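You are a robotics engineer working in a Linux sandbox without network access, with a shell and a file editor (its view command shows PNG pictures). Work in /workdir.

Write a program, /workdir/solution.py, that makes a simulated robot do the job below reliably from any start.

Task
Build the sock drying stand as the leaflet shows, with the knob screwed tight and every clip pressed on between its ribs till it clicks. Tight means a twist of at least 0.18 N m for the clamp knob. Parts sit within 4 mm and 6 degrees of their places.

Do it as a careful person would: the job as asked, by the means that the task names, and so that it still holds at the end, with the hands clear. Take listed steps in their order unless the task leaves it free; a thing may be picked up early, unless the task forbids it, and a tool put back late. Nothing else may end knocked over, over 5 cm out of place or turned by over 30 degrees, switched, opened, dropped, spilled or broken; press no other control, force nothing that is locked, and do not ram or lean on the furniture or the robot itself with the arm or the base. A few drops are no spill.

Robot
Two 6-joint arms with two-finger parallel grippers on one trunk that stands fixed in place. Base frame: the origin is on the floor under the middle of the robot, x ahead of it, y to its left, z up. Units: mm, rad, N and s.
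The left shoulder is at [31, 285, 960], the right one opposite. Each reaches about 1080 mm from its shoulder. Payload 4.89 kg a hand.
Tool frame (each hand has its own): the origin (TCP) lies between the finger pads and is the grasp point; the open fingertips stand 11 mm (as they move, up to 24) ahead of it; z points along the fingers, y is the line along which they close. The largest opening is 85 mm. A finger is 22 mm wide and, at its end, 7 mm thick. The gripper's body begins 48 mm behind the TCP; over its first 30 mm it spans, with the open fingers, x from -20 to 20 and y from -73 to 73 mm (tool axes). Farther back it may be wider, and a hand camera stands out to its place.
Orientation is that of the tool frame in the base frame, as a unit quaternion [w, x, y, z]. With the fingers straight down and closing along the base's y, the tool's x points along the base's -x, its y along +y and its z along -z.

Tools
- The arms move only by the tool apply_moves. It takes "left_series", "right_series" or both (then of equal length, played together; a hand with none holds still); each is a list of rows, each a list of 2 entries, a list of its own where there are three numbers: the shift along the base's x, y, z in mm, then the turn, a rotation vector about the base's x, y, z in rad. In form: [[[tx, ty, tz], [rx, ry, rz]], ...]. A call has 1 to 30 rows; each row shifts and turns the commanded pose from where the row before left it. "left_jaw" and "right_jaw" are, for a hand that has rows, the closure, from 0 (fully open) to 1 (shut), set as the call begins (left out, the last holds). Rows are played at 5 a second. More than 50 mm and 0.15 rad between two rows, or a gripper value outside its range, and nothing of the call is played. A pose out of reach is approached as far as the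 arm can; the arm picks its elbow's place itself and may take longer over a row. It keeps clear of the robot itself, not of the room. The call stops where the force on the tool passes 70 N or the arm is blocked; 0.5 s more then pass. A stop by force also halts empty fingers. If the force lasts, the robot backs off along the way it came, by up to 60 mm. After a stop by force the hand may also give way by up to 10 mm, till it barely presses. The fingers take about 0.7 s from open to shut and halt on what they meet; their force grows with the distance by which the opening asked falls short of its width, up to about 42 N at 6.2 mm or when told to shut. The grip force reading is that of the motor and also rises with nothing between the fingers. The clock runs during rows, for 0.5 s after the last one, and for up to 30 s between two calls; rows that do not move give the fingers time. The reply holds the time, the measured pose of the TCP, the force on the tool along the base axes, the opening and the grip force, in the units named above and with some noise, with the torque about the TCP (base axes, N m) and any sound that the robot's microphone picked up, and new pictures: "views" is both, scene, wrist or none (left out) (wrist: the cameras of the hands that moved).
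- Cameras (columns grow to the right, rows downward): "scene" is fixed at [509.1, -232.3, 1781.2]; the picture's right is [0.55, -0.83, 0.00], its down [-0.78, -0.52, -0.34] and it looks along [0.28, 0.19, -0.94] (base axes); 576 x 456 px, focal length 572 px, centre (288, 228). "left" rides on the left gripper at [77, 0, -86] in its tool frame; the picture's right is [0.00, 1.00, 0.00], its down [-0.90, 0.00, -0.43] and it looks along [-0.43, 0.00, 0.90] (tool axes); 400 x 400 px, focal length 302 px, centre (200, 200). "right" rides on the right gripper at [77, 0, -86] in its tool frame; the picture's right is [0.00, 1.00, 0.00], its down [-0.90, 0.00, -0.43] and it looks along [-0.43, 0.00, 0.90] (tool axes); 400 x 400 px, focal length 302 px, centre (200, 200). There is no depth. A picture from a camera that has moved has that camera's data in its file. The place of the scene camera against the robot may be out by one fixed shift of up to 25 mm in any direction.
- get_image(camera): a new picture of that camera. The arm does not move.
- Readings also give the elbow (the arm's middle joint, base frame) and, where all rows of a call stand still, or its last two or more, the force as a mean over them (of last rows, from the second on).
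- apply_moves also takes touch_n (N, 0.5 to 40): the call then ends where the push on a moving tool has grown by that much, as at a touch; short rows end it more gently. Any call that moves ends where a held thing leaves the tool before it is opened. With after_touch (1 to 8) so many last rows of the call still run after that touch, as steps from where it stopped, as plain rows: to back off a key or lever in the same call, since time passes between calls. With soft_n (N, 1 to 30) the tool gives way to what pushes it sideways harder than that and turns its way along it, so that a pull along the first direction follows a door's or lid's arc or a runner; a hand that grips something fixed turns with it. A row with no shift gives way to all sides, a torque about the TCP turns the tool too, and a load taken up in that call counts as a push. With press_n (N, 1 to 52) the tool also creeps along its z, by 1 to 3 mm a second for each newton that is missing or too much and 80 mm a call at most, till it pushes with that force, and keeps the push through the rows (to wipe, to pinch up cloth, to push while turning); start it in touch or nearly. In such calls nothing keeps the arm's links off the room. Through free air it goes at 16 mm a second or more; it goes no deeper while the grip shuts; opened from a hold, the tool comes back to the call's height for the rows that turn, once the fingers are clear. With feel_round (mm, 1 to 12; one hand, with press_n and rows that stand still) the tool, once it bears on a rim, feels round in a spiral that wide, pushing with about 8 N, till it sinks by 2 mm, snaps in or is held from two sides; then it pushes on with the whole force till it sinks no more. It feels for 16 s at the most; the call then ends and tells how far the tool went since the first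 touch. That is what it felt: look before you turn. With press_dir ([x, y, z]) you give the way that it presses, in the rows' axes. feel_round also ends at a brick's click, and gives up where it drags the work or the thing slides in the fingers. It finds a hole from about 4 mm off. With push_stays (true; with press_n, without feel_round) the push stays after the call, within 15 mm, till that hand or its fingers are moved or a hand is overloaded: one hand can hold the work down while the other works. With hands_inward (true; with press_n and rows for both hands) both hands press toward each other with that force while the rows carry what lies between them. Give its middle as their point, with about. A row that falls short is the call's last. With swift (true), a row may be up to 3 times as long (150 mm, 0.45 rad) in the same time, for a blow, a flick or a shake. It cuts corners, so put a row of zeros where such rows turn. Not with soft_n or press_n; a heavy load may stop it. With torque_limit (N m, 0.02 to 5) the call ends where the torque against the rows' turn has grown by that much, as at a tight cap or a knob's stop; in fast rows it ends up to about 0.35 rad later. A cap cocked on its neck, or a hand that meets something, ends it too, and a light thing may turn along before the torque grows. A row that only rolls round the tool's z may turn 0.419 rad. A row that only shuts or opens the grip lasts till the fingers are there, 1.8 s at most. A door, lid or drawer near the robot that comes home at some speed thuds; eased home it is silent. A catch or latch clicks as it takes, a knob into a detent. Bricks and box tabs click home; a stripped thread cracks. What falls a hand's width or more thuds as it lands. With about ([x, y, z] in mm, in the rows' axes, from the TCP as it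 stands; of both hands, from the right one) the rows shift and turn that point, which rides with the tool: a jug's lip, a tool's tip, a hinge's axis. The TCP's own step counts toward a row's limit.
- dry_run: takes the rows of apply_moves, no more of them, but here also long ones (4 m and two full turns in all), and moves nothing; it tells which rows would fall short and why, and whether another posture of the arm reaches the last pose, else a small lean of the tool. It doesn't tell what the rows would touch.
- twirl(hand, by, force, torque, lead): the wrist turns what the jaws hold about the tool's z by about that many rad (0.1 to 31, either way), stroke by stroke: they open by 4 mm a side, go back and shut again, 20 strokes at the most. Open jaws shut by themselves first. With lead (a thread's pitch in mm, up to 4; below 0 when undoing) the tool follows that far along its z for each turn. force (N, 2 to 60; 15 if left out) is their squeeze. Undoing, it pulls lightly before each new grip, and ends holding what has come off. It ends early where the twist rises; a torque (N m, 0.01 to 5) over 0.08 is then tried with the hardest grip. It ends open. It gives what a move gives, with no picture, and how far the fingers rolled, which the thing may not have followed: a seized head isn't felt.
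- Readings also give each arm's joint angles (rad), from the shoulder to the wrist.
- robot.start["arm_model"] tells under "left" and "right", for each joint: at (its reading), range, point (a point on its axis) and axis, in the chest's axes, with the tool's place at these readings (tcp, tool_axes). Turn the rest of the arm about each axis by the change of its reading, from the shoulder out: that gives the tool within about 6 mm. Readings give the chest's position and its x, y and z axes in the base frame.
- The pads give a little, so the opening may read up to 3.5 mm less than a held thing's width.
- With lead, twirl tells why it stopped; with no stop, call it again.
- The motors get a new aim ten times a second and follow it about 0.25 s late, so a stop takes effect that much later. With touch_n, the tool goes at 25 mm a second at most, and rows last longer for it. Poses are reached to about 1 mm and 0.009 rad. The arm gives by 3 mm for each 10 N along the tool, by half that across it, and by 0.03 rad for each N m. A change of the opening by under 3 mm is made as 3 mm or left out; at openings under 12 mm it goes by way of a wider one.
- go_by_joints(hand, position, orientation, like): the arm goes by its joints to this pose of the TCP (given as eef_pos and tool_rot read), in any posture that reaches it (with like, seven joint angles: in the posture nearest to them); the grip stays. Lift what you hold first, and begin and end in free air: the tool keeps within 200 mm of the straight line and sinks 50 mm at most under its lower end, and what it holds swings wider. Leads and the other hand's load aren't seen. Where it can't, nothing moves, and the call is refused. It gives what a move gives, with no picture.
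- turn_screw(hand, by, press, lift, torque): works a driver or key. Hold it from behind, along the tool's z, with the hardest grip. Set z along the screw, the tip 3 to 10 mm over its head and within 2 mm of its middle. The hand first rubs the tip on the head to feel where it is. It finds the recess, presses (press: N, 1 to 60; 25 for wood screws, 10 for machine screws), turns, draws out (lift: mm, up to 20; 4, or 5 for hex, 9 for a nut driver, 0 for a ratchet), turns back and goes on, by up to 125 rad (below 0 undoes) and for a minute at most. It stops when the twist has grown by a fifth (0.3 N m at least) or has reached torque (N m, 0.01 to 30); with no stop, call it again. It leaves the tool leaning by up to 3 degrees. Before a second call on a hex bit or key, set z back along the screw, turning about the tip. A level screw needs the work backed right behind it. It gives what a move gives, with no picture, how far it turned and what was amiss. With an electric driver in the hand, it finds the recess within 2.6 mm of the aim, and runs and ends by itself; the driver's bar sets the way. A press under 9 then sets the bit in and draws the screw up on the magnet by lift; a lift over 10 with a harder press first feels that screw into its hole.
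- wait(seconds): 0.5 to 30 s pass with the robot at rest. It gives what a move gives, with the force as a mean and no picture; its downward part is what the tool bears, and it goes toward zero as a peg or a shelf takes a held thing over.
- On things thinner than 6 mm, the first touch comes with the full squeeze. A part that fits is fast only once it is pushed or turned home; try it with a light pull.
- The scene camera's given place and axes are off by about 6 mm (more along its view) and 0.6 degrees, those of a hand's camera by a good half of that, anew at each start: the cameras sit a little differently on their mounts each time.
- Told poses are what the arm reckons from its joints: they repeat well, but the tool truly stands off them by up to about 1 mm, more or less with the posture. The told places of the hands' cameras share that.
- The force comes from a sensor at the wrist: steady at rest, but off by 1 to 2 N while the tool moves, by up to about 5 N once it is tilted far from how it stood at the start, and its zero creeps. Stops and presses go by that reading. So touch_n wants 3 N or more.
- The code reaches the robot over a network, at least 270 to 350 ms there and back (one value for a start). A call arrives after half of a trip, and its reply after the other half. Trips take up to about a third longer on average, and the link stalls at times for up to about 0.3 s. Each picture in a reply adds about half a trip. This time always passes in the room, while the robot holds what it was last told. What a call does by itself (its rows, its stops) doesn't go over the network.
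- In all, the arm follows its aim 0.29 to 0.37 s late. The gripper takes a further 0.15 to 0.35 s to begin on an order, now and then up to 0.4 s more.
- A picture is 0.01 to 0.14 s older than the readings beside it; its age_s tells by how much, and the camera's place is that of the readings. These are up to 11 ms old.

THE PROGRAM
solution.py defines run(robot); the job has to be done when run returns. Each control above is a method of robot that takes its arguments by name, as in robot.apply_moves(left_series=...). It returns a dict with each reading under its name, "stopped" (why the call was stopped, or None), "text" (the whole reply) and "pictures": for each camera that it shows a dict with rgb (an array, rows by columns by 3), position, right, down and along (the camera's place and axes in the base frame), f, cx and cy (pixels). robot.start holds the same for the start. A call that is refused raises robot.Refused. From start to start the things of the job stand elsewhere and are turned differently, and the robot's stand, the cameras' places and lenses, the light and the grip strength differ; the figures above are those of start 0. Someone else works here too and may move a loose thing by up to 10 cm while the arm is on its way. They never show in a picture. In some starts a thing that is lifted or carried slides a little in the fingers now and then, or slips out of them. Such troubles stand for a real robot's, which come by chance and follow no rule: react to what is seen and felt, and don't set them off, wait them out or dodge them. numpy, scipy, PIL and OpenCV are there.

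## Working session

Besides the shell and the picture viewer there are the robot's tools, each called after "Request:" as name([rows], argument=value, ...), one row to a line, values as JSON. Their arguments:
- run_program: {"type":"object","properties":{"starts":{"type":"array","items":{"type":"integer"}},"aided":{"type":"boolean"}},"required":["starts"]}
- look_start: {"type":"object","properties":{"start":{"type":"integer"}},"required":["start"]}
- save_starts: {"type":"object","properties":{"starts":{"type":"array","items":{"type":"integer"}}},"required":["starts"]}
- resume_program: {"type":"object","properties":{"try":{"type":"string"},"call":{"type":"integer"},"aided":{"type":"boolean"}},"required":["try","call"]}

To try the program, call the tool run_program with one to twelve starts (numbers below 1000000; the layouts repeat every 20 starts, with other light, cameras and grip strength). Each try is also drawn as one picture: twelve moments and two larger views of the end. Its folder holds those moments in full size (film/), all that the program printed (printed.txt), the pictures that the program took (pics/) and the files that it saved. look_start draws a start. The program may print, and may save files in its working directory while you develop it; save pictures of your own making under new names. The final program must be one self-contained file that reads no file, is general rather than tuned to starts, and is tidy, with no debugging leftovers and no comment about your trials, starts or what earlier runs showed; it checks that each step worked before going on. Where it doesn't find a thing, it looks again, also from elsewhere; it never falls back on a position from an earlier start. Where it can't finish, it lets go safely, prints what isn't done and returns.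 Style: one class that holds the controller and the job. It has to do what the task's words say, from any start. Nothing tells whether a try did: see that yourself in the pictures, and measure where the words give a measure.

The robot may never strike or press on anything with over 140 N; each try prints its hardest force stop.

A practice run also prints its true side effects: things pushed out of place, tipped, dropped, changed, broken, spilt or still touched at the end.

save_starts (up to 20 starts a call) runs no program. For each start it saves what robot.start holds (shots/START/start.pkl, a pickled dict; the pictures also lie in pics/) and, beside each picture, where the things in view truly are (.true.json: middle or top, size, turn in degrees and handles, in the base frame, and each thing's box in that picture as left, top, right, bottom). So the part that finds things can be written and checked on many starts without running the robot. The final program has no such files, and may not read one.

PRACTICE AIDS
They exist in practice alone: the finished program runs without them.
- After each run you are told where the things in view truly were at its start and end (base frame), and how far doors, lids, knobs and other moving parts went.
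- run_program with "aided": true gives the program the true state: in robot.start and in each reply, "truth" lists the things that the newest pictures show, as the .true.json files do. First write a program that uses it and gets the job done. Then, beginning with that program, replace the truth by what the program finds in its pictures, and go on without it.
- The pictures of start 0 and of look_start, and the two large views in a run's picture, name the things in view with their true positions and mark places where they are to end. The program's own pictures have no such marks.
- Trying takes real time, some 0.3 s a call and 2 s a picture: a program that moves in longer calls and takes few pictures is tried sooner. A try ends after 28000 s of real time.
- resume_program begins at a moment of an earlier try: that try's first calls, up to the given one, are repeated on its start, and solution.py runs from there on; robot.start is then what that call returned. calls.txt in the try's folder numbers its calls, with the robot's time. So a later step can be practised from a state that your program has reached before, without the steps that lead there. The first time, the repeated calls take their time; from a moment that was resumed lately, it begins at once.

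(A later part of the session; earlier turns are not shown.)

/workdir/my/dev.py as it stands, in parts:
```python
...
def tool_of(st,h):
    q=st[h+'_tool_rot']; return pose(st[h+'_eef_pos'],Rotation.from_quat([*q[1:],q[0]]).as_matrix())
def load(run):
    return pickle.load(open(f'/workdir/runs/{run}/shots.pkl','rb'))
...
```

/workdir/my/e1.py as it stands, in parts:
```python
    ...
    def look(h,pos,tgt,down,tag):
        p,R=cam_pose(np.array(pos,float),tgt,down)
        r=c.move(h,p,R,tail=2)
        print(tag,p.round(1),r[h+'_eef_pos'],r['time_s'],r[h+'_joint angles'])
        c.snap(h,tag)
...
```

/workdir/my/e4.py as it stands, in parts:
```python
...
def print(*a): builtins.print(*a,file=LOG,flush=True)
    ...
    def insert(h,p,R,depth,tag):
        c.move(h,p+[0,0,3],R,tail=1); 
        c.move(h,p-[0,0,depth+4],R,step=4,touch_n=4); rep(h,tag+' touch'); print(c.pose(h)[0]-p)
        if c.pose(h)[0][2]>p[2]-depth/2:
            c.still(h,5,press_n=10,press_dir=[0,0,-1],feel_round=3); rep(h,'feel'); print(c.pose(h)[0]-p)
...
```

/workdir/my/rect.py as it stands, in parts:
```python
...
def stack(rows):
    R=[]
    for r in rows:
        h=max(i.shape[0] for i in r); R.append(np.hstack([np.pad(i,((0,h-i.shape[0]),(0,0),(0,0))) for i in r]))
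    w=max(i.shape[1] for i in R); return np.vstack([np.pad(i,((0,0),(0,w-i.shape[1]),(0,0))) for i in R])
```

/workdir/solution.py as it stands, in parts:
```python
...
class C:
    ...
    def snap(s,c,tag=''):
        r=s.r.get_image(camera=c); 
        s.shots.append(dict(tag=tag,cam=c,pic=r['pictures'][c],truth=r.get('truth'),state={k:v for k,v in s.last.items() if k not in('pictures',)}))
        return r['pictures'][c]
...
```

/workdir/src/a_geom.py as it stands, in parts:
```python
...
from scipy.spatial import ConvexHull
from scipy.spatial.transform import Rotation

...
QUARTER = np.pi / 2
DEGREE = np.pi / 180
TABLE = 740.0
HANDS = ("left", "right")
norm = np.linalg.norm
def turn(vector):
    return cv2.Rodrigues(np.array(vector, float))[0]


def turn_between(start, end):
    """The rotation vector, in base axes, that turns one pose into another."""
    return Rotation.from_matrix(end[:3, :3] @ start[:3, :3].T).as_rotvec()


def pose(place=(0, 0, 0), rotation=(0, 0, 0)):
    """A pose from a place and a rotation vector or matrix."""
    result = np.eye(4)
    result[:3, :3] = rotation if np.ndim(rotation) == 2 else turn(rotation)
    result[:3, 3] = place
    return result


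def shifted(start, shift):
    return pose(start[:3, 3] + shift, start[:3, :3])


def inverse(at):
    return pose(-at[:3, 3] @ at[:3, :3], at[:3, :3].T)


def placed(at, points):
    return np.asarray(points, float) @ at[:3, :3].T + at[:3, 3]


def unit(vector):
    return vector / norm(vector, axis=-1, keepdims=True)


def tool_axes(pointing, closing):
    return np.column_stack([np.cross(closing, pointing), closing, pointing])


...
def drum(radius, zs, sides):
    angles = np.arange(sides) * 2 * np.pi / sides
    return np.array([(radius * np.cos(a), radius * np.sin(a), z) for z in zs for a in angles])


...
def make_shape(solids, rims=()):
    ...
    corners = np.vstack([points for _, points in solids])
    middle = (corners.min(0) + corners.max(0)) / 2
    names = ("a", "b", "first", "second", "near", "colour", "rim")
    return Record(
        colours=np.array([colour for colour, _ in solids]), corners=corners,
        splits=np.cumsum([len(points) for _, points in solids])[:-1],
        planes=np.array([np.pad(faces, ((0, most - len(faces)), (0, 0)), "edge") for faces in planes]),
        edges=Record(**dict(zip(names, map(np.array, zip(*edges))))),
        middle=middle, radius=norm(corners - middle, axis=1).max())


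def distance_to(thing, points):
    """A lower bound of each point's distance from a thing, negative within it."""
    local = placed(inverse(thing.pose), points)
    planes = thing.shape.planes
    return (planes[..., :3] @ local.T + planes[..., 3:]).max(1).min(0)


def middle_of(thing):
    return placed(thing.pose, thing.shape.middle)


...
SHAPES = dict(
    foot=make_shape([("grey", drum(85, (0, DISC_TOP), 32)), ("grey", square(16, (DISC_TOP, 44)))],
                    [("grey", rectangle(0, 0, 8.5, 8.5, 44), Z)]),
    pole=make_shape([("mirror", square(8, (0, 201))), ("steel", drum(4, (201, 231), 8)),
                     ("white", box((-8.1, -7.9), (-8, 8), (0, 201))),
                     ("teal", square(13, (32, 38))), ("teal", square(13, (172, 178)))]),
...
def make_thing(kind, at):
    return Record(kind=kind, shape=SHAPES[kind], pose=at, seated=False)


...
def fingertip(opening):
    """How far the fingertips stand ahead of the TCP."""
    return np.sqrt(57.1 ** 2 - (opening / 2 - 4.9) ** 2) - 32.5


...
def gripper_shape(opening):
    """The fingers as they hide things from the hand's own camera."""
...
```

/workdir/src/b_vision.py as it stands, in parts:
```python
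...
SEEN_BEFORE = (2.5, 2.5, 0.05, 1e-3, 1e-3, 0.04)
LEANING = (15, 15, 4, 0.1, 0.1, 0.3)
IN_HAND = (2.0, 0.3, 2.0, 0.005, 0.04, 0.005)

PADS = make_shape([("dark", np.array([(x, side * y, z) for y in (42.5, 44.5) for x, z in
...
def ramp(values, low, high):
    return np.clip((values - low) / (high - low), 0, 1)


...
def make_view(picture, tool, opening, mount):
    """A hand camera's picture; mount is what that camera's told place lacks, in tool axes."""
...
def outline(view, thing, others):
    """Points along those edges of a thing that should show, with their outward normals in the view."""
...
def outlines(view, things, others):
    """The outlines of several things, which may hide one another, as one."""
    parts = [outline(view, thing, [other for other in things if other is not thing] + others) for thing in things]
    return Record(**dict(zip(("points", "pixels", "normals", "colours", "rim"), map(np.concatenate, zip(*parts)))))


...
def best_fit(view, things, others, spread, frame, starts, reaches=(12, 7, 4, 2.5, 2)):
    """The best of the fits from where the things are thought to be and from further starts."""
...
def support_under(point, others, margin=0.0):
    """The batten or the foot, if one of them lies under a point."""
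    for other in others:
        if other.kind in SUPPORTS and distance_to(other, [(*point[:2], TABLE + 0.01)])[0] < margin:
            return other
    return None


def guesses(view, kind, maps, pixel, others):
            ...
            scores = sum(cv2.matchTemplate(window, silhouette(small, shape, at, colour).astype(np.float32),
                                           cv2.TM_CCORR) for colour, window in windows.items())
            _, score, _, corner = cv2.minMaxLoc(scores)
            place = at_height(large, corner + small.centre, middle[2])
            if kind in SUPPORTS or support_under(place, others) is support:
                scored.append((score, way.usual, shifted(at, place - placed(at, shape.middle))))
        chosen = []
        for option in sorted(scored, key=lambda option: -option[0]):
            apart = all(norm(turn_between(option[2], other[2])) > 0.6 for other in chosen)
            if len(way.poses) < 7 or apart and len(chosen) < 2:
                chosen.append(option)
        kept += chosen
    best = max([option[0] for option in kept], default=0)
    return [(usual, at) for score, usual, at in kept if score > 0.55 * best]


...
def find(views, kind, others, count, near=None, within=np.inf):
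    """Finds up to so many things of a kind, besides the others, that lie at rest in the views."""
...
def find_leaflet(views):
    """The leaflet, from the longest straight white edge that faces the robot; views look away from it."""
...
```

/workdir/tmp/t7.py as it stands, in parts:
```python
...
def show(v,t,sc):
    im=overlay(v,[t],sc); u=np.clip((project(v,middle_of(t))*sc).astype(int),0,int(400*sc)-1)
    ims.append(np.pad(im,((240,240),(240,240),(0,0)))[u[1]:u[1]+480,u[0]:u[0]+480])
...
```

```bash
cd /workdir; python3 - <<'EOF'
p='src/a_geom.py'; s=open(p).read()
s=s.replace('''        middle=middle, radius=norm(corners - middle, axis=1).max())
''','''        middle=middle, half=corners.max(0) - middle, radius=norm(corners - middle, axis=1).max())
''')
s=s.replace('''    local = placed(inverse(thing.pose), points)
    planes = thing.shape.planes
    return (planes[..., :3] @ local.T + planes[..., 3:]).max(1).min(0)
''','''    shape, local = thing.shape, placed(inverse(thing.pose), points)
    by_faces = (shape.planes[..., :3] @ local.T + shape.planes[..., 3:]).max(1).min(0)
    by_box = norm(np.maximum(np.abs(local - shape.middle) - shape.half, 0), axis=1)
    return np.where(by_box > 0, np.maximum(by_faces, by_box), by_faces)
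''')
s=s.replace('''    return Record(kind=kind, shape=SHAPES[kind], pose=at, seated=False)
''','''    """A thing; once it is built into the stand, base is the part that bears it."""
    return Record(kind=kind, shape=SHAPES[kind], pose=at, base=None)


def without(things, *unwanted):
    return [thing for thing in things if not any(thing is other for other in unwanted)]
''')
s=s.replace('''def tool_axes(pointing''','''def heading_of(at):
    return np.arctan2(at[1, 0] - at[0, 1], at[0, 0] + at[1, 1])


def apart(a, b):
    """The level distance between points."""
    return norm((np.asarray(a) - b)[..., :2], axis=-1)


def tool_axes(pointing''')
open(p,'w').write(s)
p='src/b_vision.py'; s=open(p).read()
s=s.replace("apart = all(norm(turn_between","differs = all(norm(turn_between").replace("or apart and len(chosen)","or differs and len(chosen)")
s=s.replace("outline(view, thing, [other for other in things if other is not thing] + others)","outline(view, thing, without(things, thing) + others)")
s=s.replace('''LEANING = (15, 15, 4, 0.1, 0.1, 0.3)
IN_HAND = (2.0, 0.3, 2.0, 0.005, 0.04, 0.005)
''','''AS_GRASPED = (1.0, 0.3, 0.5, 0.003, 0.01, 0.003)
SLID = (5, 0.3, 5, 0.003, 0.15, 0.003)
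OFFERED = (2, 2, 0.7, 0.005, 0.005, 0.02)
''')
open(p,'w').write(s)
EOF
cat > src/c_plan.py <<'EOF'


# ---------------------------------------------------------------------------- the robot's arms

UPPER_ARM, FOREARM, SIDESTEP, WRIST, HAND = 425.0, 392.0, 134.0, 100.0, 242.0
SPARE = np.array([0.1, 0.1, 0.2, 0.15, 0.1, 0.15])   # joint travel that a plan leaves for corrections
ROW_SHIFT, ROW_TURN, ROW_ROLL, MOST_ROWS = 46.0, 0.138, 0.4, 30
FREE = 12.0                # clearance of fast moves
CRUISE = TABLE + 55        # no loose part stands higher than this


def make_arm(start, hand):
    """An arm's data.  The left arm is worked out as the mirror image of the right one."""
    model = start["arm_model"][hand]
    limits = np.delete(model["range"], 2, 0) + (0.04, -0.04)
    limits[2, 0], limits[4] = 0.15, (0.25, 2.8)
    return Record(name=hand, base=np.add(start["chest position"], model["point"][0]), limits=limits,
                  mirror=np.array([1, -1 if hand == "left" else 1, 1]), mount=0 * X, part=None)


def dot(a, b):
    return (a * b).sum(-1)


def swung(angle, first, second):
    """The directions at these angles from a first axis towards a second one."""
    return np.cos(angle)[..., None] * first + np.sin(angle)[..., None] * second


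def solve(arm, tools, spare=0.0):
    """The joint angles for tool poses, with the elbow up; nan where a pose is out of range."""
    tools = np.asarray(tools)
    across, pointing = tools[..., :3, 0] * arm.mirror, tools[..., :3, 2] * arm.mirror
    wrist = (tools[..., :3, 3] - arm.base) * arm.mirror - HAND * pointing
    with np.errstate(invalid="ignore"):
        heading = np.arctan2(wrist[..., 1], wrist[..., 0]) - np.arcsin(SIDESTEP / apart(wrist, 0))
        out, side = swung(heading, X, Y), swung(heading, Y, -X)
        pitch = np.arctan2(-dot(pointing, out), -pointing[..., 2])
        axis = swung(pitch, out, -Z)
        far, high = dot(wrist - WRIST * axis, out), (wrist - WRIST * axis)[..., 2]
        elbow = np.arccos((far ** 2 + high ** 2 - UPPER_ARM ** 2 - FOREARM ** 2) / (2 * UPPER_ARM * FOREARM))
        shoulder = np.arctan2(far, high) - np.arctan2(FOREARM * np.sin(elbow), UPPER_ARM + FOREARM * np.cos(elbow))
        roll = np.arctan2(dot(np.cross(across, axis), pointing), -dot(across, axis))
        joints = np.stack([heading, shoulder, elbow, shoulder + elbow - pitch,
                           np.arccos(dot(pointing, side)), roll], -1)
        within = ((joints > arm.limits[:, 0] + spare) & (joints < arm.limits[:, 1] - spare)).all(-1)
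    return np.where(within[..., None], joints, np.nan)


def forward(arm, joints):
    """The tool poses for rows of joint angles, and spheres (x, y, z, radius) that cover the links."""
    heading, shoulder, elbow, wrist, bend, roll = np.atleast_2d(joints).T
    out, side, pitch = swung(heading, X, Y), swung(heading, Y, -X), shoulder + elbow - wrist
    upper, fore = UPPER_ARM * swung(shoulder, Z, out), FOREARM * swung(shoulder + elbow, Z, out)
    axis, pointing = swung(pitch, out, -Z), swung(bend, side, swung(pitch, -Z, -out))
    across = swung(roll, -axis, np.cross(axis, pointing)) * arm.mirror
    knuckle = upper + fore + SIDESTEP * side
    tools = np.tile(np.eye(4), (len(heading), 1, 1))
    tools[:, :3] = np.stack([across, np.cross(pointing * arm.mirror, across), pointing * arm.mirror,
                             arm.base + (knuckle + WRIST * axis + HAND * pointing) * arm.mirror], -1)
    links = ([(k * upper + 138 * side, 70) for k in (0.5, 0.75, 1)]
             + [(upper + k * fore + 7 * side, 62 - 12 * k) for k in np.linspace(0, 1, 9)]
             + [(knuckle - k * side, 52) for k in (160, 90, 45)] + [(knuckle + k * axis, 52) for k in (-30, 10, 55)])
    return tools, np.stack([np.column_stack([arm.base + centre * arm.mirror, np.full(len(centre), radius)])
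                            for centre, radius in links], 1)


@functools.lru_cache(maxsize=None)
def hand_spheres(opening):
    """Spheres that cover the gripper, its camera and the last joint, in tool axes."""
    inner, tip = opening / 2, fingertip(opening)
    half = ([(x, inner + 3.75, tip - z, 3.75) for x in (-7, 0, 7) for z in (3.75, 12, 22, 32)]
            + [(x, inner + 10, tip - z, 8) for x in (-4, 4) for z in (16, 28)]
            + [(0, inner + 19, tip - 44, 17), (0, 25, -68, 23), (0, 53, -68, 24), (0, 38, -95, 32)])
    return np.array(half + [(x, -y, z, radius) for x, y, z, radius in half]
                    + [(0, 0, -70, 23), (66, 0, -100, 33), (86, 0, -103, 33)]
                    + [(0, 0, -z, 49) for z in (105, 140, 175, 210, 245, 275)])


@functools.lru_cache(maxsize=None)
def part_points(kind):
    """Points all along a part's edges."""
    edges = SHAPES[kind].edges
    points = np.vstack([np.linspace(a, b, 2 + int(norm(b - a) / 10)) for a, b in zip(edges.a, edges.b)])
    return points[np.unique(np.round(points / 7) + 0.0, axis=0, return_index=True)[1]]


def body(arm, joints, opening, load=None):
    """For each row of joint angles, the spheres of the whole arm and of a load (kind, pose in the tool)."""
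    tools, links = forward(arm, joints)
    own = hand_spheres(round(opening))
    if load:
        own = np.vstack([own, np.pad(placed(load[1], part_points(load[0])), ((0, 0), (0, 1)))])
    centres = own[:, :3] @ tools[:, :3, :3].transpose(0, 2, 1) + tools[:, None, :3, 3]
    return np.hstack([np.dstack([centres, np.tile(own[:, 3], (len(tools), 1))]), links])


def clearance(spheres, things, other=None, floor=TABLE):
    """For each row of spheres, its least gap to a floor, to things and to the other arm's spheres."""
    centres, radii = spheres[..., :3], spheres[..., 3]
    gaps = centres[..., 2] - radii - floor
    for thing in things:
        way = centres - middle_of(thing)
        near = dot(way, way) < (radii + thing.shape.radius + 2 * FREE) ** 2
        if near.any():
            gaps[near] = np.minimum(gaps[near], distance_to(thing, centres[near]) - radii[near])
    if other is not None:
        ways = cdist(centres.reshape(-1, 3), other[:, :3]) - other[:, 3]
        gaps = np.minimum(gaps, ways.min(1).reshape(gaps.shape) - radii)
    return gaps.min(1)


def rows_needed(tools):
    """For each step between these poses, the share of a row that it takes."""
    tools = np.asarray(tools)
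    cosines = ((tools[1:, :3, :3] * tools[:-1, :3, :3]).sum((1, 2)) - 1) / 2
    return np.maximum(norm(np.diff(tools[:, :3, 3], axis=0), axis=1) / ROW_SHIFT,
                      np.arccos(np.clip(cosines, -1, 1)) / ROW_TURN)


def straight(start, end, step=ROW_SHIFT):
    """The poses, one a row, along a straight way."""
    shift, rotation = end[:3, 3] - start[:3, 3], turn_between(start, end)
    count = int(max(norm(shift) / step, norm(rotation) / ROW_TURN)) + 1
    return [pose(start[:3, 3] + k / count * shift, turn(k / count * rotation) @ start[:3, :3])
            for k in range(1, count + 1)]


def joint_way(arm, start, end, per_row=1):
    """The joint angles, so many a row, of an even move of all joints."""
    rows = int(10 * rows_needed(forward(arm, np.linspace(start, end, 11))[0]).max()) + 1
    return np.linspace(start, end, per_row * rows + 1)[1:]


def route(arm, start, end, things, other, opening, load=None):
    """The tool poses, one a row, of a free way between two postures, or None."""
    def gap(joints):
        return clearance(body(arm, joints, opening, load), things, other, CRUISE).min()

    def detours(joints):
        tool = forward(arm, joints)[0][0]
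        inward = unit((arm.base - tool[:3, 3]) * (1, 1, 0))
        tools = [shifted(tool, up * Z + back * inward) for up in (60, 130, 200, 270, 350) for back in (0, 50, 130)]
        if load:    # what slips out of the hand is to fall on the table
            tools = [via for via in tools if via[0, 3] > min(tool[0, 3] - 10, 680)]
        return [joints] + [via for via in solve(arm, tools, SPARE) if not np.isnan(via[0])]

    postures = detours(start)
    count = len(postures)
    postures += detours(end)
    places = forward(arm, postures)[0][:, :3, 3]
    least = {0: min(FREE, gap(start)) - 2, count: min(FREE, gap(end)) - 2}

    @functools.lru_cache(maxsize=None)
    def free(a, b):
        needed = min(least.get(a, FREE), least.get(b, FREE))
        return a == b or gap(joint_way(arm, postures[a], postures[b], 3)) > needed

    ways = [(0, a, b, count) for a in range(count) for b in range(count, len(postures))]
    for way in sorted(ways, key=lambda way: norm(np.diff(places[list(way)], axis=0), axis=1).sum()):
        if free(*way[:2]) and free(*way[2:]) and free(*way[1:3]):
            legs = [joint_way(arm, postures[a], postures[b]) for a, b in zip(way, way[1:]) if a != b]
            return list(forward(arm, np.vstack(legs))[0])
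    return None


def way_out(arm, tool, direction, least, things, opening, load=None, other=None, spare=SPARE):
    """The nearest pose in free air, least or more along a straight line that the hand can follow."""
    for lengths in np.arange(0, 324, 12).reshape(3, -1):
        tools = np.array([shifted(tool, length * direction) for length in lengths])
        joints = solve(arm, tools, spare)
        reached = np.isnan(joints[:, 0]).cumsum() == 0
        if not reached[0]:
            return None
        spheres = body(arm, joints[reached], opening, load)
        gaps = clearance(spheres, things, other)
        if lengths[0] == 0:
            needed = min(1, gaps[0] - 1) if load else 1    # a load starts out in touch with what bears it
        for at, length, gap, low in zip(tools, lengths, gaps, clearance(spheres, [], None, CRUISE)):
            if gap < needed:
                return None
            if length >= least and min(gap, low) > FREE:
                return at
        if not reached[-1]:
            return None
    return None


# ---------------------------------------------------------------------------- grasps and seats

TILTS = np.array([0, 15, -15, 30, -30, 45, -45, 60, -60]) * DEGREE
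SLACK = 18.0               # how much wider than a part the fingers open


def hold(closing, width, bite, beyond, toward=-Z, angles=(0, 180), final=(-1, -1), camera=0 * X,
         limit=np.inf, cost=0.0):
    """One way to hold a part, in its own axes.

    The fingers close on that width with their tips so far beyond the bite point.  They point at
    one of the angles (degrees) from toward, and reach no farther that way than limit.  At the
    final angles, with the camera on that side, the hand can put the part into its seat.
    """
    return Record(**locals())


CLIP_HOLDS = [hold(Y, 21, (0, 0, 46), 9, angles=(0, 95), final=(0, 31), limit=-36),
              hold(X, 16, (0, 0, 40), 8, cost=1), hold(Z, 53, (0, 0, 26.5), 4, cost=3)]
HOLDS = dict(
    foot=[hold(axis, 32, (0, 0, 31), 10, limit=-15) for axis in (X, Y)],
    pole=[hold(axis, 16, (0, 0, z), 5, final=(40, 61), camera=-Z, cost=abs(z - 105) / 30)
          for axis in (X, Y) for z in (105, 75, 135)],
    hub=[hold(axis, 58, (0, 0, 12), 5, final=(0, 31)) for axis in (X, Y)],
    arm=[hold(Y, 12, (28, 0, 7), 4.5, final=(0, 31), camera=-X, limit=-1.5, angles=(0, 70)),
         hold(Y, 12, (80, 0, 7), 4.5, cost=1), hold(Z, 14, (80, 0, 7), 5),
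         hold(X, 8, (0, 0, -8), 4, toward=Z, angles=(40, 50), cost=3),
         hold(X, 8, (0, 0, -17), 4, angles=(40, 50), cost=4)],
    knob=[way for axis in drum(1, (0,), 16)[1:8:2] for way in (
        hold(axis, 34.5, (0, 0, 15), 8, angles=(0, 95), final=(0, 16), limit=-6.5),
        hold(axis, 48, (0, 0, 2), 6, toward=Z, angles=(0, 95), cost=2))],
    blue=CLIP_HOLDS, yellow=CLIP_HOLDS)


def grasps(kind, at, floor):
    """The grasps of a part in a pose that keep the fingers above a floor; their poses are in its axes."""
    up = at[2, :3]
    for way in HOLDS[kind]:
        if abs(way.closing @ up) > 0.3:
            continue
        down = unit((way.closing @ up) * way.closing - up)
        for tilt in TILTS:
            pointing = turn(tilt * way.closing) @ down
            angle = np.arccos(np.clip(pointing @ way.toward, -1, 1)) / DEGREE
            if not way.angles[0] <= angle <= way.angles[1]:
                continue
            corners = way.bite + way.beyond * pointing + np.outer((11, -11), np.cross(way.closing, pointing))
            corners -= way.toward * max(0, (corners @ way.toward).max() - way.limit)
            corners -= down * max(0, floor + 2.5 - placed(at, corners)[:, 2].min())
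            for side in (1, -1):
                axes = tool_axes(pointing, side * way.closing)
                yield Record(pose=pose(corners.mean(0) - fingertip(way.width) * pointing, axes), width=way.width,
                             final=way.final[0] <= angle <= way.final[1] and axes[:, 0] @ way.camera >= 0,
                             cost=way.cost + 2 * tilt ** 2)


def seat(base, places, turns, entry, rise, aside=0.0):
    """Where a kind goes on the part that bears it, and in how many turns about its own z.

    It may first touch at entry above its seat.  The hand stops to look at rise above it, and so far
    aside that the held part does not hide the other.
    """
    return Record(base=base, entry=entry, rise=rise, aside=aside,
                  poses=[place @ pose(rotation=2 * np.pi * k / turns * Z) for place in places for k in range(turns)])


THREAD, PITCH = 7.5, 1.25      # how far the knob goes down the stud once the threads meet, and how far a turn
SEATS = dict(
    pole=seat("foot", [pose((0, 0, 12))], 4, 32, 52),
    hub=seat("pole", [pose((0, 0, 178))], 4, 53, 71, 28),
    arm=seat("hub", [pose(rotation=k * QUARTER * Z) @ pose((20, 0, 24)) for k in range(4)], 1, 20, 50, 8),
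    knob=seat("pole", [pose((0, 0, 216 + THREAD))], 4, 7.5, 27, 15),
    blue=seat("arm", [pose((52, 0, -34))], 2, 51, 69),
    yellow=seat("arm", [pose((108, 0, -34))], 2, 51, 69))
COUNTS = dict(foot=1, batten=1, hub=1, pole=1, knob=1, arm=4, blue=4, yellow=4)

# The height at which a part pivots in its seat, and the play that it has there.
PLAY = dict(pole=(16, (0.7, 0.7, 1e-3, 0.02, 0.02, 0.03)), hub=(12, (0.3, 0.3, 1e-3, 0.03, 0.03, 0.02)),
            arm=(0, (0.2, 0.2, 1e-3, 1e-3, 0.04, 0.03)))


def seat_pose(kind, base, place):
    """The upright pose over which a part goes down into a seat of a base that may lean."""
    at, entry = base.pose @ place, SEATS[kind].entry
    return pose(placed(at, entry * Z) - entry * Z, heading_of(at) * Z)


def finished_stand(at):
    """The parts of the whole stand, with its foot in this pose."""
    things = [make_thing("foot", at)]
    for kind, where in SEATS.items():
        places = {tuple(place[:3, 3].round()): place for place in where.poses}.values()
        things += [make_thing(kind, base.pose @ place) for base in things if base.kind == where.base for place in places]
    return things
EOF
sed -i 's/^from scipy.spatial.transform import Rotation/from scipy.spatial.distance import cdist\nfrom scipy.spatial.transform import Rotation/' src/a_geom.py
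cat > tmp/t9.py <<'EOF'
exec(open('/workdir/my/dev.py').read())
d=pickle.load(open('/workdir/shots/7/start.pkl','rb'))
A={h:make_arm(d,h) for h in HANDS}
for r in ('005_start18','007_start38','008_start22'):
  for sh in load(r)[::3]:
    h=sh['cam']; st=sh['state']; q=np.delete(st[h+'_joint angles'],2); T=tool_of(st,h)
    F=forward(A[h],q)[0][0]
    print(h,(solve(A[h],T)-q).round(3),(F-T)[:3,3].round(1),np.degrees(norm(turn_between(F,T))).round(2))
print({k:len(part_points(k)) for k in SEATS})
EOF
python3 tmp/t9.py
```

```text
left [ 0.    -0.001  0.001  0.002  0.    -0.   ] [ 0.  -0.1  0.2] 0.09
left [ 0.     0.001 -0.    -0.     0.     0.002] [0.2 0.2 0.7] 0.1
right [-0.    -0.001  0.002  0.002  0.     0.001] [-0.   0.4  0.2] 0.09
left [0.001 0.001 0.001 0.001 0.001 0.001] [0.7 0.6 1.2] 0.11
left [-0.001  0.     0.    -0.    -0.001 -0.   ] [-0.  -0.2  0.4] 0.09
left [nan nan nan nan nan nan] [-0.1 -0.  -0.5] 0.17
left [ 0.    -0.     0.     0.    -0.001 -0.002] [0.3 0.4 0. ] 0.14
left [ 0.     0.002  0.     0.001 -0.003 -0.001] [0.4 0.8 1.3] 0.2
left [-0.001 -0.001  0.001  0.002  0.001  0.002] [-0.7 -0.7 -0.3] 0.23
right [ 0.001 -0.001  0.     0.    -0.    -0.001] [-0.1 -0.5 -0.7] 0.12
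right [-0.001 -0.001  0.002  0.003 -0.    -0.001] [-0.4  0.5  0.3] 0.08
right [ 0.     0.002 -0.003 -0.002  0.     0.001] [-0.1 -0.2  0.4] 0.08
right [ 0.001  0.001  0.001 -0.     0.002  0.001] [ 0.4 -0.   0.9] 0.17
right [ 0.    -0.005  0.006  0.006  0.    -0.001] [ 0.7  0.  -1.1] 0.25
right [-0.     0.     0.002  0.001  0.     0.   ] [0.  0.2 0.9] 0.04
right [-0.001 -0.004  0.007  0.005  0.001 -0.001] [ 0.8  1.  -0.2] 0.16
left [ 0.002  0.002 -0.003 -0.003  0.     0.001] [0.3 1.2 0.5] 0.12
right [-0.    -0.001  0.003  0.003 -0.    -0.001] [-0.1  0.2  0.6] 0.08
right [-0.     0.     0.001  0.002  0.    -0.   ] [-0.3  0.1  0.3] 0.06
left [ 0.001  0.001 -0.001 -0.001 -0.001 -0.   ] [0.4 1.1 0. ] 0.11
{'pole': 141, 'hub': 96, 'arm': 84, 'knob': 123, 'blue': 112, 'yellow': 112}
```

```bash
cd /workdir; cat > src/d_job.py <<'EOF'


# ---------------------------------------------------------------------------- the job

FINGERS_DOWN = tool_axes(-Z, Y)
MOST_STEPS, MOST_SETBACKS = 120, 30
TIGHT = 0.26               # the twist (N m) that the knob is given, with a margin over the 0.18 asked for
NUDGES = [pose(8 * way) for way in drum(1, (0,), 6)]
SLIDES = [pose((x, 0, z), angle * Y) for x, z, angle in (
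    (0, 7, 0), (0, -7, 0), (7, 0, 0), (-7, 0, 0), (0, 0, 0.2), (0, 0, -0.2), (0, 14, 0), (0, 0, 0.4), (0, 0, -0.4))]


def by_cost(options):
    return sorted(options, key=lambda option: option[0])


def matches(result):
    return result.share > 0.6 and result.weakest > 0.3


def station(arm, kind, at, grasp, things):
    """The poses in free air from which the open hand (back) and the laden one (above) reach a part's place."""
    tool = at @ grasp.pose
    back = way_out(arm, tool, -tool[:3, 2], 48, things + [make_thing(kind, at)], grasp.width + SLACK)
    for direction in () if back is None else (Z, -tool[:3, 2]):
        above = way_out(arm, tool, direction, 24, things, grasp.width, (kind, inverse(grasp.pose)))
        if above is not None:
            return Record(back=back, above=above)
    return None


def seat_station(arm, kind, at, grasp, things):
    """The same for a seat, which the part enters straight from above."""
    tool, where = at @ grasp.pose, SEATS[kind]
    over = shifted(tool, where.rise * Z)
    above = shifted(over, -where.aside * unit(tool[:3, 0] * (1, 1, 0)))
    joints = solve(arm, straight(tool, over, 15) + [above], SPARE)
    if np.isnan(joints).any() or clearance(body(arm, joints, grasp.width), things).min() < 1:
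        return None
    back = way_out(arm, tool, -tool[:3, 2], 48, things + [make_thing(kind, at)], grasp.width + SLACK)
    return None if back is None else Record(back=back, above=above)


class StandBuilder:
    """The controller and the job.  A step that fails raises RuntimeError, and the next one starts afresh."""

    def __init__(self, robot):
        self.robot = robot
        self.arms = [make_arm(robot.start, hand) for hand in HANDS]
        self.things, self.lost = [], []
        self.area = self.site = self.busy = None
        self.tight = self.inspected = False
        self.setbacks = 0
        self.random = np.random.default_rng(0)
        self.read(robot.start)

    # ------------------------------------------------------------------------ what is known

    def read(self, reply):
        self.reply = reply
        for arm in self.arms:
            w, *xyz = reply[f"{arm.name}_tool_rot"]
            arm.tool = pose(reply[f"{arm.name}_eef_pos"], Rotation.from_quat([*xyz, w]).as_matrix())
            arm.joints = np.delete(reply[f"{arm.name}_joint angles"], 2)
            arm.opening = reply[f"{arm.name}_opening"]
            if arm.part:
                arm.part.pose = arm.tool @ inverse(arm.grasp.pose)

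    def other(self, arm):
        return without(self.arms, arm)[0]

    def spheres(self, arm):
        return body(arm, arm.joints, arm.opening)[0]

    def of_kind(self, *kinds):
        return [thing for thing in self.things if thing.kind in kinds]

    def loose(self, *kinds):
        return [thing for thing in self.of_kind(*kinds or SEATS) if not thing.base]

    def borne_by(self, base):
        """A part with all that it bears."""
        return [base] + [part for thing in self.things if thing.base is base for part in self.borne_by(thing)]

    def displace(self, base, motion):
        for thing in self.borne_by(base):
            thing.pose = motion @ thing.pose

    def lose(self, *things):
        self.things = without(self.things, *things)
        self.lost = without(self.lost, *things) + list(things)

    def doubt(self, point, radius):
        self.lose(*[part for part in self.loose() if distance_to(part, [point])[0] < radius])

    def whim(self):
        """A random cost that grows with the setbacks, so that what has failed is tried another way."""
        return self.random.random() * min(self.setbacks, 4) * 0.5

    # ------------------------------------------------------------------------ moving

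    def move(self, arm, tools=(), opening=None, still=1, look=False, **options):
        """Takes a hand through poses, one a row.  Gives its camera's view at the end, if asked to look."""
        tools = [arm.tool, *tools]
        tools = tools[1:] + tools[-1:] * still
        if opening is not None:
            options[f"{arm.name}_jaw"] = float(np.clip(1 - opening / 85, 0, 1))
        while tools:
            batch, tools = tools[:MOST_ROWS], tools[MOST_ROWS:]
            options[f"{arm.name}_series"] = [[(end - start)[:3, 3].tolist(), turn_between(start, end).round(6).tolist()]
                                             for start, end in zip([arm.tool, *batch], batch)]
            self.read(self.robot.apply_moves(views="wrist" if look and not tools else "none", **options))
            arm.clicked |= any(sound in self.reply["text"] for sound in ("snap", "click"))
            if arm.part and (arm.opening < arm.grasp.width - 5 or "left the tool" in (self.reply["stopped"] or "")):
                part, arm.part = arm.part, None
                self.lose(part)
                raise RuntimeError(f"the {part.kind} slipped out of the hand")
            if self.reply["stopped"]:
                if not options.keys() & {"touch_n", "torque_limit", "press_n"}:
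                    raise RuntimeError(self.reply["stopped"])
                break
        return make_view(self.reply["pictures"][arm.name], arm.tool, arm.opening, arm.mount) if look else None

    def feel_along(self, arm, *tools, step=5.0):
        """Goes slowly by straight ways till a touch.  Gives how far short of the last pose it stopped."""
        way = [at for start, end in zip([arm.tool, *tools], tools) for at in straight(start, end, step)]
        self.move(arm, way, touch_n=4.5)
        return norm((arm.tool - tools[-1])[:3, 3])

    def travel(self, arm, tool, opening=None, lead=None, look=True):
        """Goes through free air to a pose, first straight to lead if that is given."""
        start, end = arm.joints if lead is None else solve(arm, lead), solve(arm, tool)
        load = arm.part and (arm.part.kind, inverse(arm.grasp.pose))
        way = not np.isnan([start, end]).any() and route(
            arm, start, end, without(self.things, arm.part), self.spheres(self.other(arm)),
            max(arm.opening, opening or 0), load)
        if not way:
            raise RuntimeError("there is no free way for the hand")
        view = self.move(arm, ([] if lead is None else straight(arm.tool, lead, 25)) + way, opening, 2 * look, look)
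        if look and rows_needed([arm.tool, tool])[0] > 0.3:
            raise RuntimeError("the hand fell short")
        return view

    def back_off(self, arm):
        """Takes a hand into free air: up if it holds a part, else back along its fingers."""
        load = arm.part and (arm.part.kind, inverse(arm.grasp.pose))
        things, other = without(self.things, arm.part), self.spheres(self.other(arm))
        here = body(arm, arm.joints, arm.opening, load)
        if clearance(here, things, other, CRUISE)[0] < FREE / 2:
            ways = (Z, -arm.tool[:3, 2])[::1 if load else -1]
            ends = [way_out(arm, arm.tool, way, 24, things, arm.opening, load, other, 0) for way in ways]
            self.feel_along(arm, next((end for end in ends if end is not None), shifted(arm.tool, 60 * ways[0])))

    def park(self, arm):
        rest_pose = pose((520, -450 * arm.mirror[1], 1050), FINGERS_DOWN)
        if norm((arm.tool - rest_pose)[:3, 3]) > 30:
            self.travel(arm, rest_pose, look=False)

    def use(self, arm):
        self.park(self.other(arm))
        self.busy = arm

    # ------------------------------------------------------------------------ looking

    def survey(self):
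        """Looks over the table with both hands, finds where their cameras truly sit, and finds the things."""
        views = []
        for arm, stops in zip(self.arms, ((120, 320, 520), (-70, -260, -450))):
            own = [self.travel(arm, pose((768, y, 1076), turn(0.11 * Y) @ FINGERS_DOWN), 85) for y in stops]
            errors = [error for error, share in map(mount_error, own) if share > 0.6]
            arm.mount = np.median(errors, 0) if errors else arm.mount
            for view in own:
                view.eye += view.gripper.pose[:3, :3] @ arm.mount
            views += own
        self.things = list(filter(None, [find_leaflet(views)]))
        for kind, count in COUNTS.items():
            found = find(views, kind, self.things, count)
            self.things += found
            if kind != "batten":
                self.lost += [make_thing(kind, pose((850, 0, TABLE))) for _ in range(count - len(found))]
        corners = np.vstack([placed(thing.pose, thing.shape.corners) for thing in self.of_kind(*COUNTS)] + [[800, 0, 0]])
        self.area = corners[:, :2].min(0), corners[:, :2].max(0)
        self.lose(*self.of_kind("foot"))    # its socket's heading shows only from nearer by

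    def look_at(self, point, distance):
        """A view of a point by whichever open hand gets to point at it most easily."""
        options = []
        for arm, tilt, further in itertools.product(self.arms, (0, 0.3, 0.6, 0.9), (0, 80, 160)):
            lean = turn(tilt * unit(np.cross(point - arm.base, Z)))
            place = point + (distance + further) * lean[:, 2]
            tools = [pose(place, lean @ turn(k * QUARTER / 2 * Z) @ FINGERS_DOWN) for k in range(8)]
            for tool, joints in zip(tools, solve(arm, tools, SPARE)):
                if not np.isnan(joints[0]):
                    cost = (3 * tilt + further / 40 + (arm is not self.busy) + apart(point, arm.base) / 300
                            + np.abs(joints - arm.joints).max() / 2 + 2 * self.whim())
                    options.append((cost, arm, tool, joints))
        for _, arm, tool, joints in by_cost(options):
            if clearance(body(arm, joints, 85), self.things, None, CRUISE)[0] > FREE:
                self.use(arm)
                return self.travel(arm, tool, 85)
        return None

    def search(self):
        """Finds a lost thing: where it was last, and then over the whole table."""
        wanted = min(self.lost, key=lambda thing: list(COUNTS).index(thing.kind))
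        last, distance = middle_of(wanted), 130 if wanted.kind == "foot" else 210
        sweep = [np.array([x, y, TABLE]) for x in (700, 950) for y in range(-500, 700, 220)]
        stops = [(np.append(last[:2], TABLE + 12), distance)]
        stops += [(point, 280) for point in sorted(sweep, key=lambda point: apart(point, last))]
        closer_looks = 4
        while stops:
            point, far = stops.pop(0)
            view = self.look_at(point, far)
            for thing in sorted(self.lost, key=lambda thing: thing is not wanted) if view else ():
                for found in find([view], thing.kind, self.things, 1, point):
                    if apart(middle_of(found), point) < 80 and (far == distance or thing.kind != "foot"):
                        self.restore(thing, found.pose)
                    elif thing is wanted and closer_looks:
                        closer_looks -= 1
                        stops.insert(0, (middle_of(found), distance))
            if len(without(self.lost, wanted)) == len(self.lost):
                return
        self.setbacks += MOST_SETBACKS // 3
        raise RuntimeError(f"the {wanted.kind} is nowhere to be seen")

    def restore(self, thing, at):
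        if thing.kind == "foot":    # it looks alike in four turns, and what it bears goes with it
            at = at @ pose(rotation=round((heading_of(thing.pose) - heading_of(at)) / QUARTER) * QUARTER * Z)
        self.displace(thing, at @ inverse(thing.pose))
        self.lost = without(self.lost, thing)
        self.things.append(thing)

    def refit(self, view, thing, spread, frame=None, starts=(), hiding=()):
        """Fits a thing, with all that it bears, to a view, and moves it there if it matches."""
        group = self.borne_by(thing)
        result = best_fit(view, group, [view.gripper, *hiding, *without(self.things, *group)], spread, frame, starts)
        if matches(result):
            self.displace(thing, result.motion)
        return result

    def see_lying(self, view, part):
        """Makes sure that a part lies where it is thought to, and learns just where."""
        if not matches(self.refit(view, part, ON_TABLE, starts=NUDGES)):
            self.lose(part)
            raise RuntimeError(f"the {part.kind} is not where it was")

    def see_held(self, view, arm):
        """Learns how a part sits between the fingers."""
        part, pads = arm.part, arm.tool @ pose((fingertip(arm.opening) - 8) * Z)
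        others = [view.gripper, *without(self.things, part)]
        result = fit(view, [part], others, AS_GRASPED, pads)
        if not matches(result) or norm(placed(result.motion, middle_of(part)) - middle_of(part)) > 1.2:
            result = best_fit(view, [part], others, SLID, pads, SLIDES)
        if matches(result):
            part.pose = result.motion @ part.pose
            arm.grasp.pose = inverse(part.pose) @ arm.tool
        return matches(result)

    def see_stand(self, view):
        """Learns how the stand's parts lean and turn in their play.  Tells whether it is there at all."""
        built = [part for kind in PLAY for part in self.of_kind(kind) if part.base]
        if not built:
            return self.refit(view, self.of_kind("foot")[0], (3, 3, 1e-3, 1e-3, 1e-3, 0.02)).share > 0.35
        shares = []
        for part in built:
            height, play = PLAY[part.kind]
            if self.tight and part.kind != "pole":
                play = (*play[:3], 1e-3, 1e-3, play[5])
            shares.append(self.refit(view, part, play, part.pose @ pose(height * Z)).share)
        return max(shares) > 0.5

    def shows_seated(self, view, part):
        """Whether a view shows a part in its seat, or at least nothing else where it would show."""
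        others = [view.gripper, *without(self.things, part)]
        result = fit(view, [part], others, (1, 1, 1, 0.01, 0.02, 0.4 if part.kind == "knob" else 0.02), part.pose)
        return result.share > 0.55 or result.count < 20

    # ------------------------------------------------------------------------ planning

    def picks(self, part, at, arms=None):
        """The (cost, arm, grasp, joints) of a part's grasps that are in reach."""
        support = support_under(placed(at, part.shape.middle), without(self.things, part))
        options = list(grasps(part.kind, at, TABLE + (SUPPORTS[support.kind] if support else 0)))
        return [(grasp.cost + 0.7 * (arm is not self.busy) + 0.15 * np.abs(joints - arm.joints).max() + self.whim(),
                 arm, grasp, joints)
                for arm in arms or self.arms if options
                for grasp, joints in zip(options, solve(arm, [at @ grasp.pose for grasp in options], SPARE))
                if not np.isnan(joints[0])]

    def free_seats(self, kind):
        """The seats that a kind has yet to fill; those that balance the stand cost less."""
        centre = self.of_kind("foot")[0].pose[:3, 3]
        taken = [part.pose[:3, 3] for part in self.of_kind(kind) if part.base]
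        seats = [Record(base=base, place=place, pose=seat_pose(kind, base, place))
                 for base in self.of_kind(SEATS[kind].base) for place in SEATS[kind].poses]
        for option in seats:
            offset = option.pose[:3, 3] - centre
            option.cost = apart(offset, sum(centre - point for point in taken)) / max(apart(offset, 0), 20)
        return [option for option in seats if all(apart(option.pose[:3, 3], point) > 12 for point in taken)]

    def seatings(self, seats, arm, grasp, start):
        """The (cost, seat) of those seats that a grasp brings into reach."""
        tools = np.array([option.pose @ grasp.pose for option in seats])
        return [(option.cost + 2 * (1 + tool[2, 2]) + 0.3 * np.abs(joints - start).max() + self.whim(), option)
                for option, tool, joints in zip(seats, tools, solve(arm, tools, SPARE)) if not np.isnan(joints[0])]

    def plan_direct(self, part, at):
        """One grasp that takes a part from a pose into a seat."""
        seats, things, blocked = self.free_seats(part.kind), without(self.things, part), []
        options = [(cost + more, arm, grasp, option) for cost, arm, grasp, joints in self.picks(part, at) if grasp.final
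                   for more, option in self.seatings(seats, arm, grasp, joints)]
        for cost, arm, grasp, option in by_cost(options):
            if (arm.name, id(grasp)) in blocked:
                continue
            if not station(arm, part.kind, at, grasp, things):
                blocked.append((arm.name, id(grasp)))
            elif seat_station(arm, part.kind, option.pose, grasp, things):
                return Record(cost=cost, part=part, arm=arm, grasp=grasp, meeting=None, seat=option)
        return None

    def plan_handover(self, part, at):
        """A grasp, and a place in the air where the other hand takes the part over to seat it."""
        kind, seats, things = part.kind, self.free_seats(part.kind), without(self.things, part)
        places = box((740, 810), range(-300, 301, 100), (870, 960, 1070))
        costs = (places[:, 2] - 870) / 150 + apart(places, at[:3, 3]) / 400 + ramp(apart(places, self.site[:3, 3]), 200, 100)
        takes = [(grasp.cost, taker, grasp, option) for taker in self.arms for grasp in grasps(kind, np.eye(4), -np.inf)
                 if grasp.final for option in itertools.islice(
                     (option for _, option in by_cost(self.seatings(seats, taker, grasp, taker.joints))
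                      if seat_station(taker, kind, option.pose, grasp, things)), 1)]
        pairs = [(cost + more, giver, grasp, taker, take, option) for cost, giver, grasp, _ in self.picks(part, at)
                 for more, taker, take, option in takes if taker is not giver]
        for cost, giver, grasp, taker, take, option in by_cost(pairs):
            meetings = self.meetings(kind, giver, grasp, taker, take, places, costs, things)
            if hands_fit(grasp, take) and station(giver, kind, at, grasp, things):
                for meeting in meetings:
                    return Record(cost=cost, part=part, arm=giver, grasp=grasp, meeting=meeting, take=take, seat=option)
        return None

    @staticmethod
    def meetings(kind, giver, grasp, taker, take, places, costs, things):
        """Free poses of a part at which the two hands hold it from above, each from its own side."""
        first, second = grasp.pose[:3, 2], take.pose[:3, 2]
        upright = tool_axes(-Z, giver.mirror[1] * Y) @ tool_axes(unit(first + second), unit(first - second)).T
        headings = (0, 0.35, -0.35, 0.7, -0.7)
        poses = np.array([pose(place - rotation @ SHAPES[kind].middle, rotation) for heading in headings
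                          for rotation in [turn(heading * Z) @ upright] for place in places])
        giving, taking = solve(giver, poses @ grasp.pose, 2 * SPARE), solve(taker, poses @ take.pose, 2 * SPARE)
        costs = np.add.outer(np.abs(headings), costs).ravel() + 0 * (giving + taking)[:, 0]
        for k in np.argsort(costs)[:min(60, np.isfinite(costs).sum())]:
            held = things + [make_thing(kind, poses[k])]
            givers, takers = body(giver, giving[k], grasp.width), body(taker, taking[k], take.width)
            if clearance(np.hstack([givers, takers]), things, None, CRUISE)[0] > 2 * FREE and all(
                    way_out(arm, tool, -tool[:3, 2], 48, held, width + SLACK, None, other[0]) is not None
                    for arm, tool, width, other in ((giver, poses[k] @ grasp.pose, grasp.width, takers),
                                                    (taker, poses[k] @ take.pose, take.width, givers))):
                yield poses[k]

    def free_spots(self, part):
        """The (cost, point) of roomy places among the parts, near this one and in easy reach."""
        low, high = self.area
        points = box(np.arange(low[0] + 40, high[0] - 40, 15), np.arange(low[1] + 30, high[1] - 30, 15), (TABLE + 8,))
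        room = np.min([distance_to(thing, points) for thing in without(self.things, part)] + [self.off_track(points)], 0)
        reach = np.min([apart(points, arm.base) for arm in self.arms], 0)
        costs = (3 * ramp(room, part.shape.radius + 50, 20) + ramp(reach, 760, 1060) * 5 + ramp(points[:, 0], low[0] + 90, low[0])
                 + apart(points, middle_of(part)) / 400 + 6 * ramp(apart(points, self.site[:3, 3]), 250, 150))
        costs[room < 25] = np.inf
        spots = []
        while len(spots) < 24 and costs.min() < np.inf:
            spots.append((costs.min() + self.whim(), points[costs.argmin()] * (1, 1, 0)))
            costs[apart(points, spots[-1][1]) < 40] = np.inf
        return spots

    def plan_set_down(self, part, picks, suits=None):
        """One of these grasps, and a place on the table for the part that suits what is to follow."""
        kind, things = part.kind, without(self.things, part)
        future = things + finished_stand(self.site)
        targets = [(cost + 3 * rank, shifted(pose(rotation=k * 30 * DEGREE * Z) @ way.poses[0], point))
                   for cost, point in self.free_spots(part) for rank, way in SET_DOWN[kind] for k in range(12)]
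        poses = np.array([at for _, at in targets]).reshape(-1, 4, 4)
        options = []
        for cost, arm, grasp, start in picks:
            tools = poses @ grasp.pose
            costs = ([more for more, _ in targets] + 3 * (1 + tools[:, 2, 2])
                     + 0.3 * np.abs(solve(arm, tools, SPARE) - start).max(1))
            usable = np.nonzero(np.isfinite(costs) & (tools[:, 2, 2] < -0.45))[0]
            if len(usable) and (arm.part or station(arm, kind, part.pose, grasp, things)):
                options += [(cost + costs[k], arm, grasp, k) for k in usable]
        refused = set()
        for cost, arm, grasp, k in by_cost(options)[:1500]:
            at = poses[k]
            corners = placed(at, part.shape.corners)[:, :2]
            if k in refused or (corners < self.area[0]).any() or (corners > self.area[1]).any():
                continue
            points = placed(at, part_points(kind))
            if min([distance_to(thing, points).min() for thing in things] + [self.off_track(points).min()]) < 10:
                refused.add(k)
            elif station(arm, kind, at, grasp, future):
                if not suits or suits(part, at):
                    return Record(cost=cost, part=part, arm=arm, grasp=grasp, meeting=None, seat=None, spot=at)
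                refused.add(k)
        return None

    def plan(self, kind):
        """The next move towards seating a part of this kind, by the simplest means that there is."""
        def one_step_left(part, at):
            return self.plan_direct(part, at) or (kind == "arm" and self.plan_handover(part, at))

        parts = self.loose(kind)
        neighbours = [thing for thing in without(self.loose(), *parts)
                      if any(distance_to(thing, [middle_of(part)])[0] < 110 for part in parts)]
        means = ((parts, lambda part: self.plan_direct(part, part.pose)),
                 (parts * (kind == "arm"), lambda part: self.plan_handover(part, part.pose)),
                 (parts, lambda part: self.plan_set_down(part, self.picks(part, part.pose), one_step_left)),
                 (parts * (kind != "arm"), lambda part: self.plan_handover(part, part.pose)),
                 (parts, lambda part: self.plan_set_down(part, self.picks(part, part.pose))),
                 (neighbours, lambda part: self.plan_set_down(part, self.picks(part, part.pose))))
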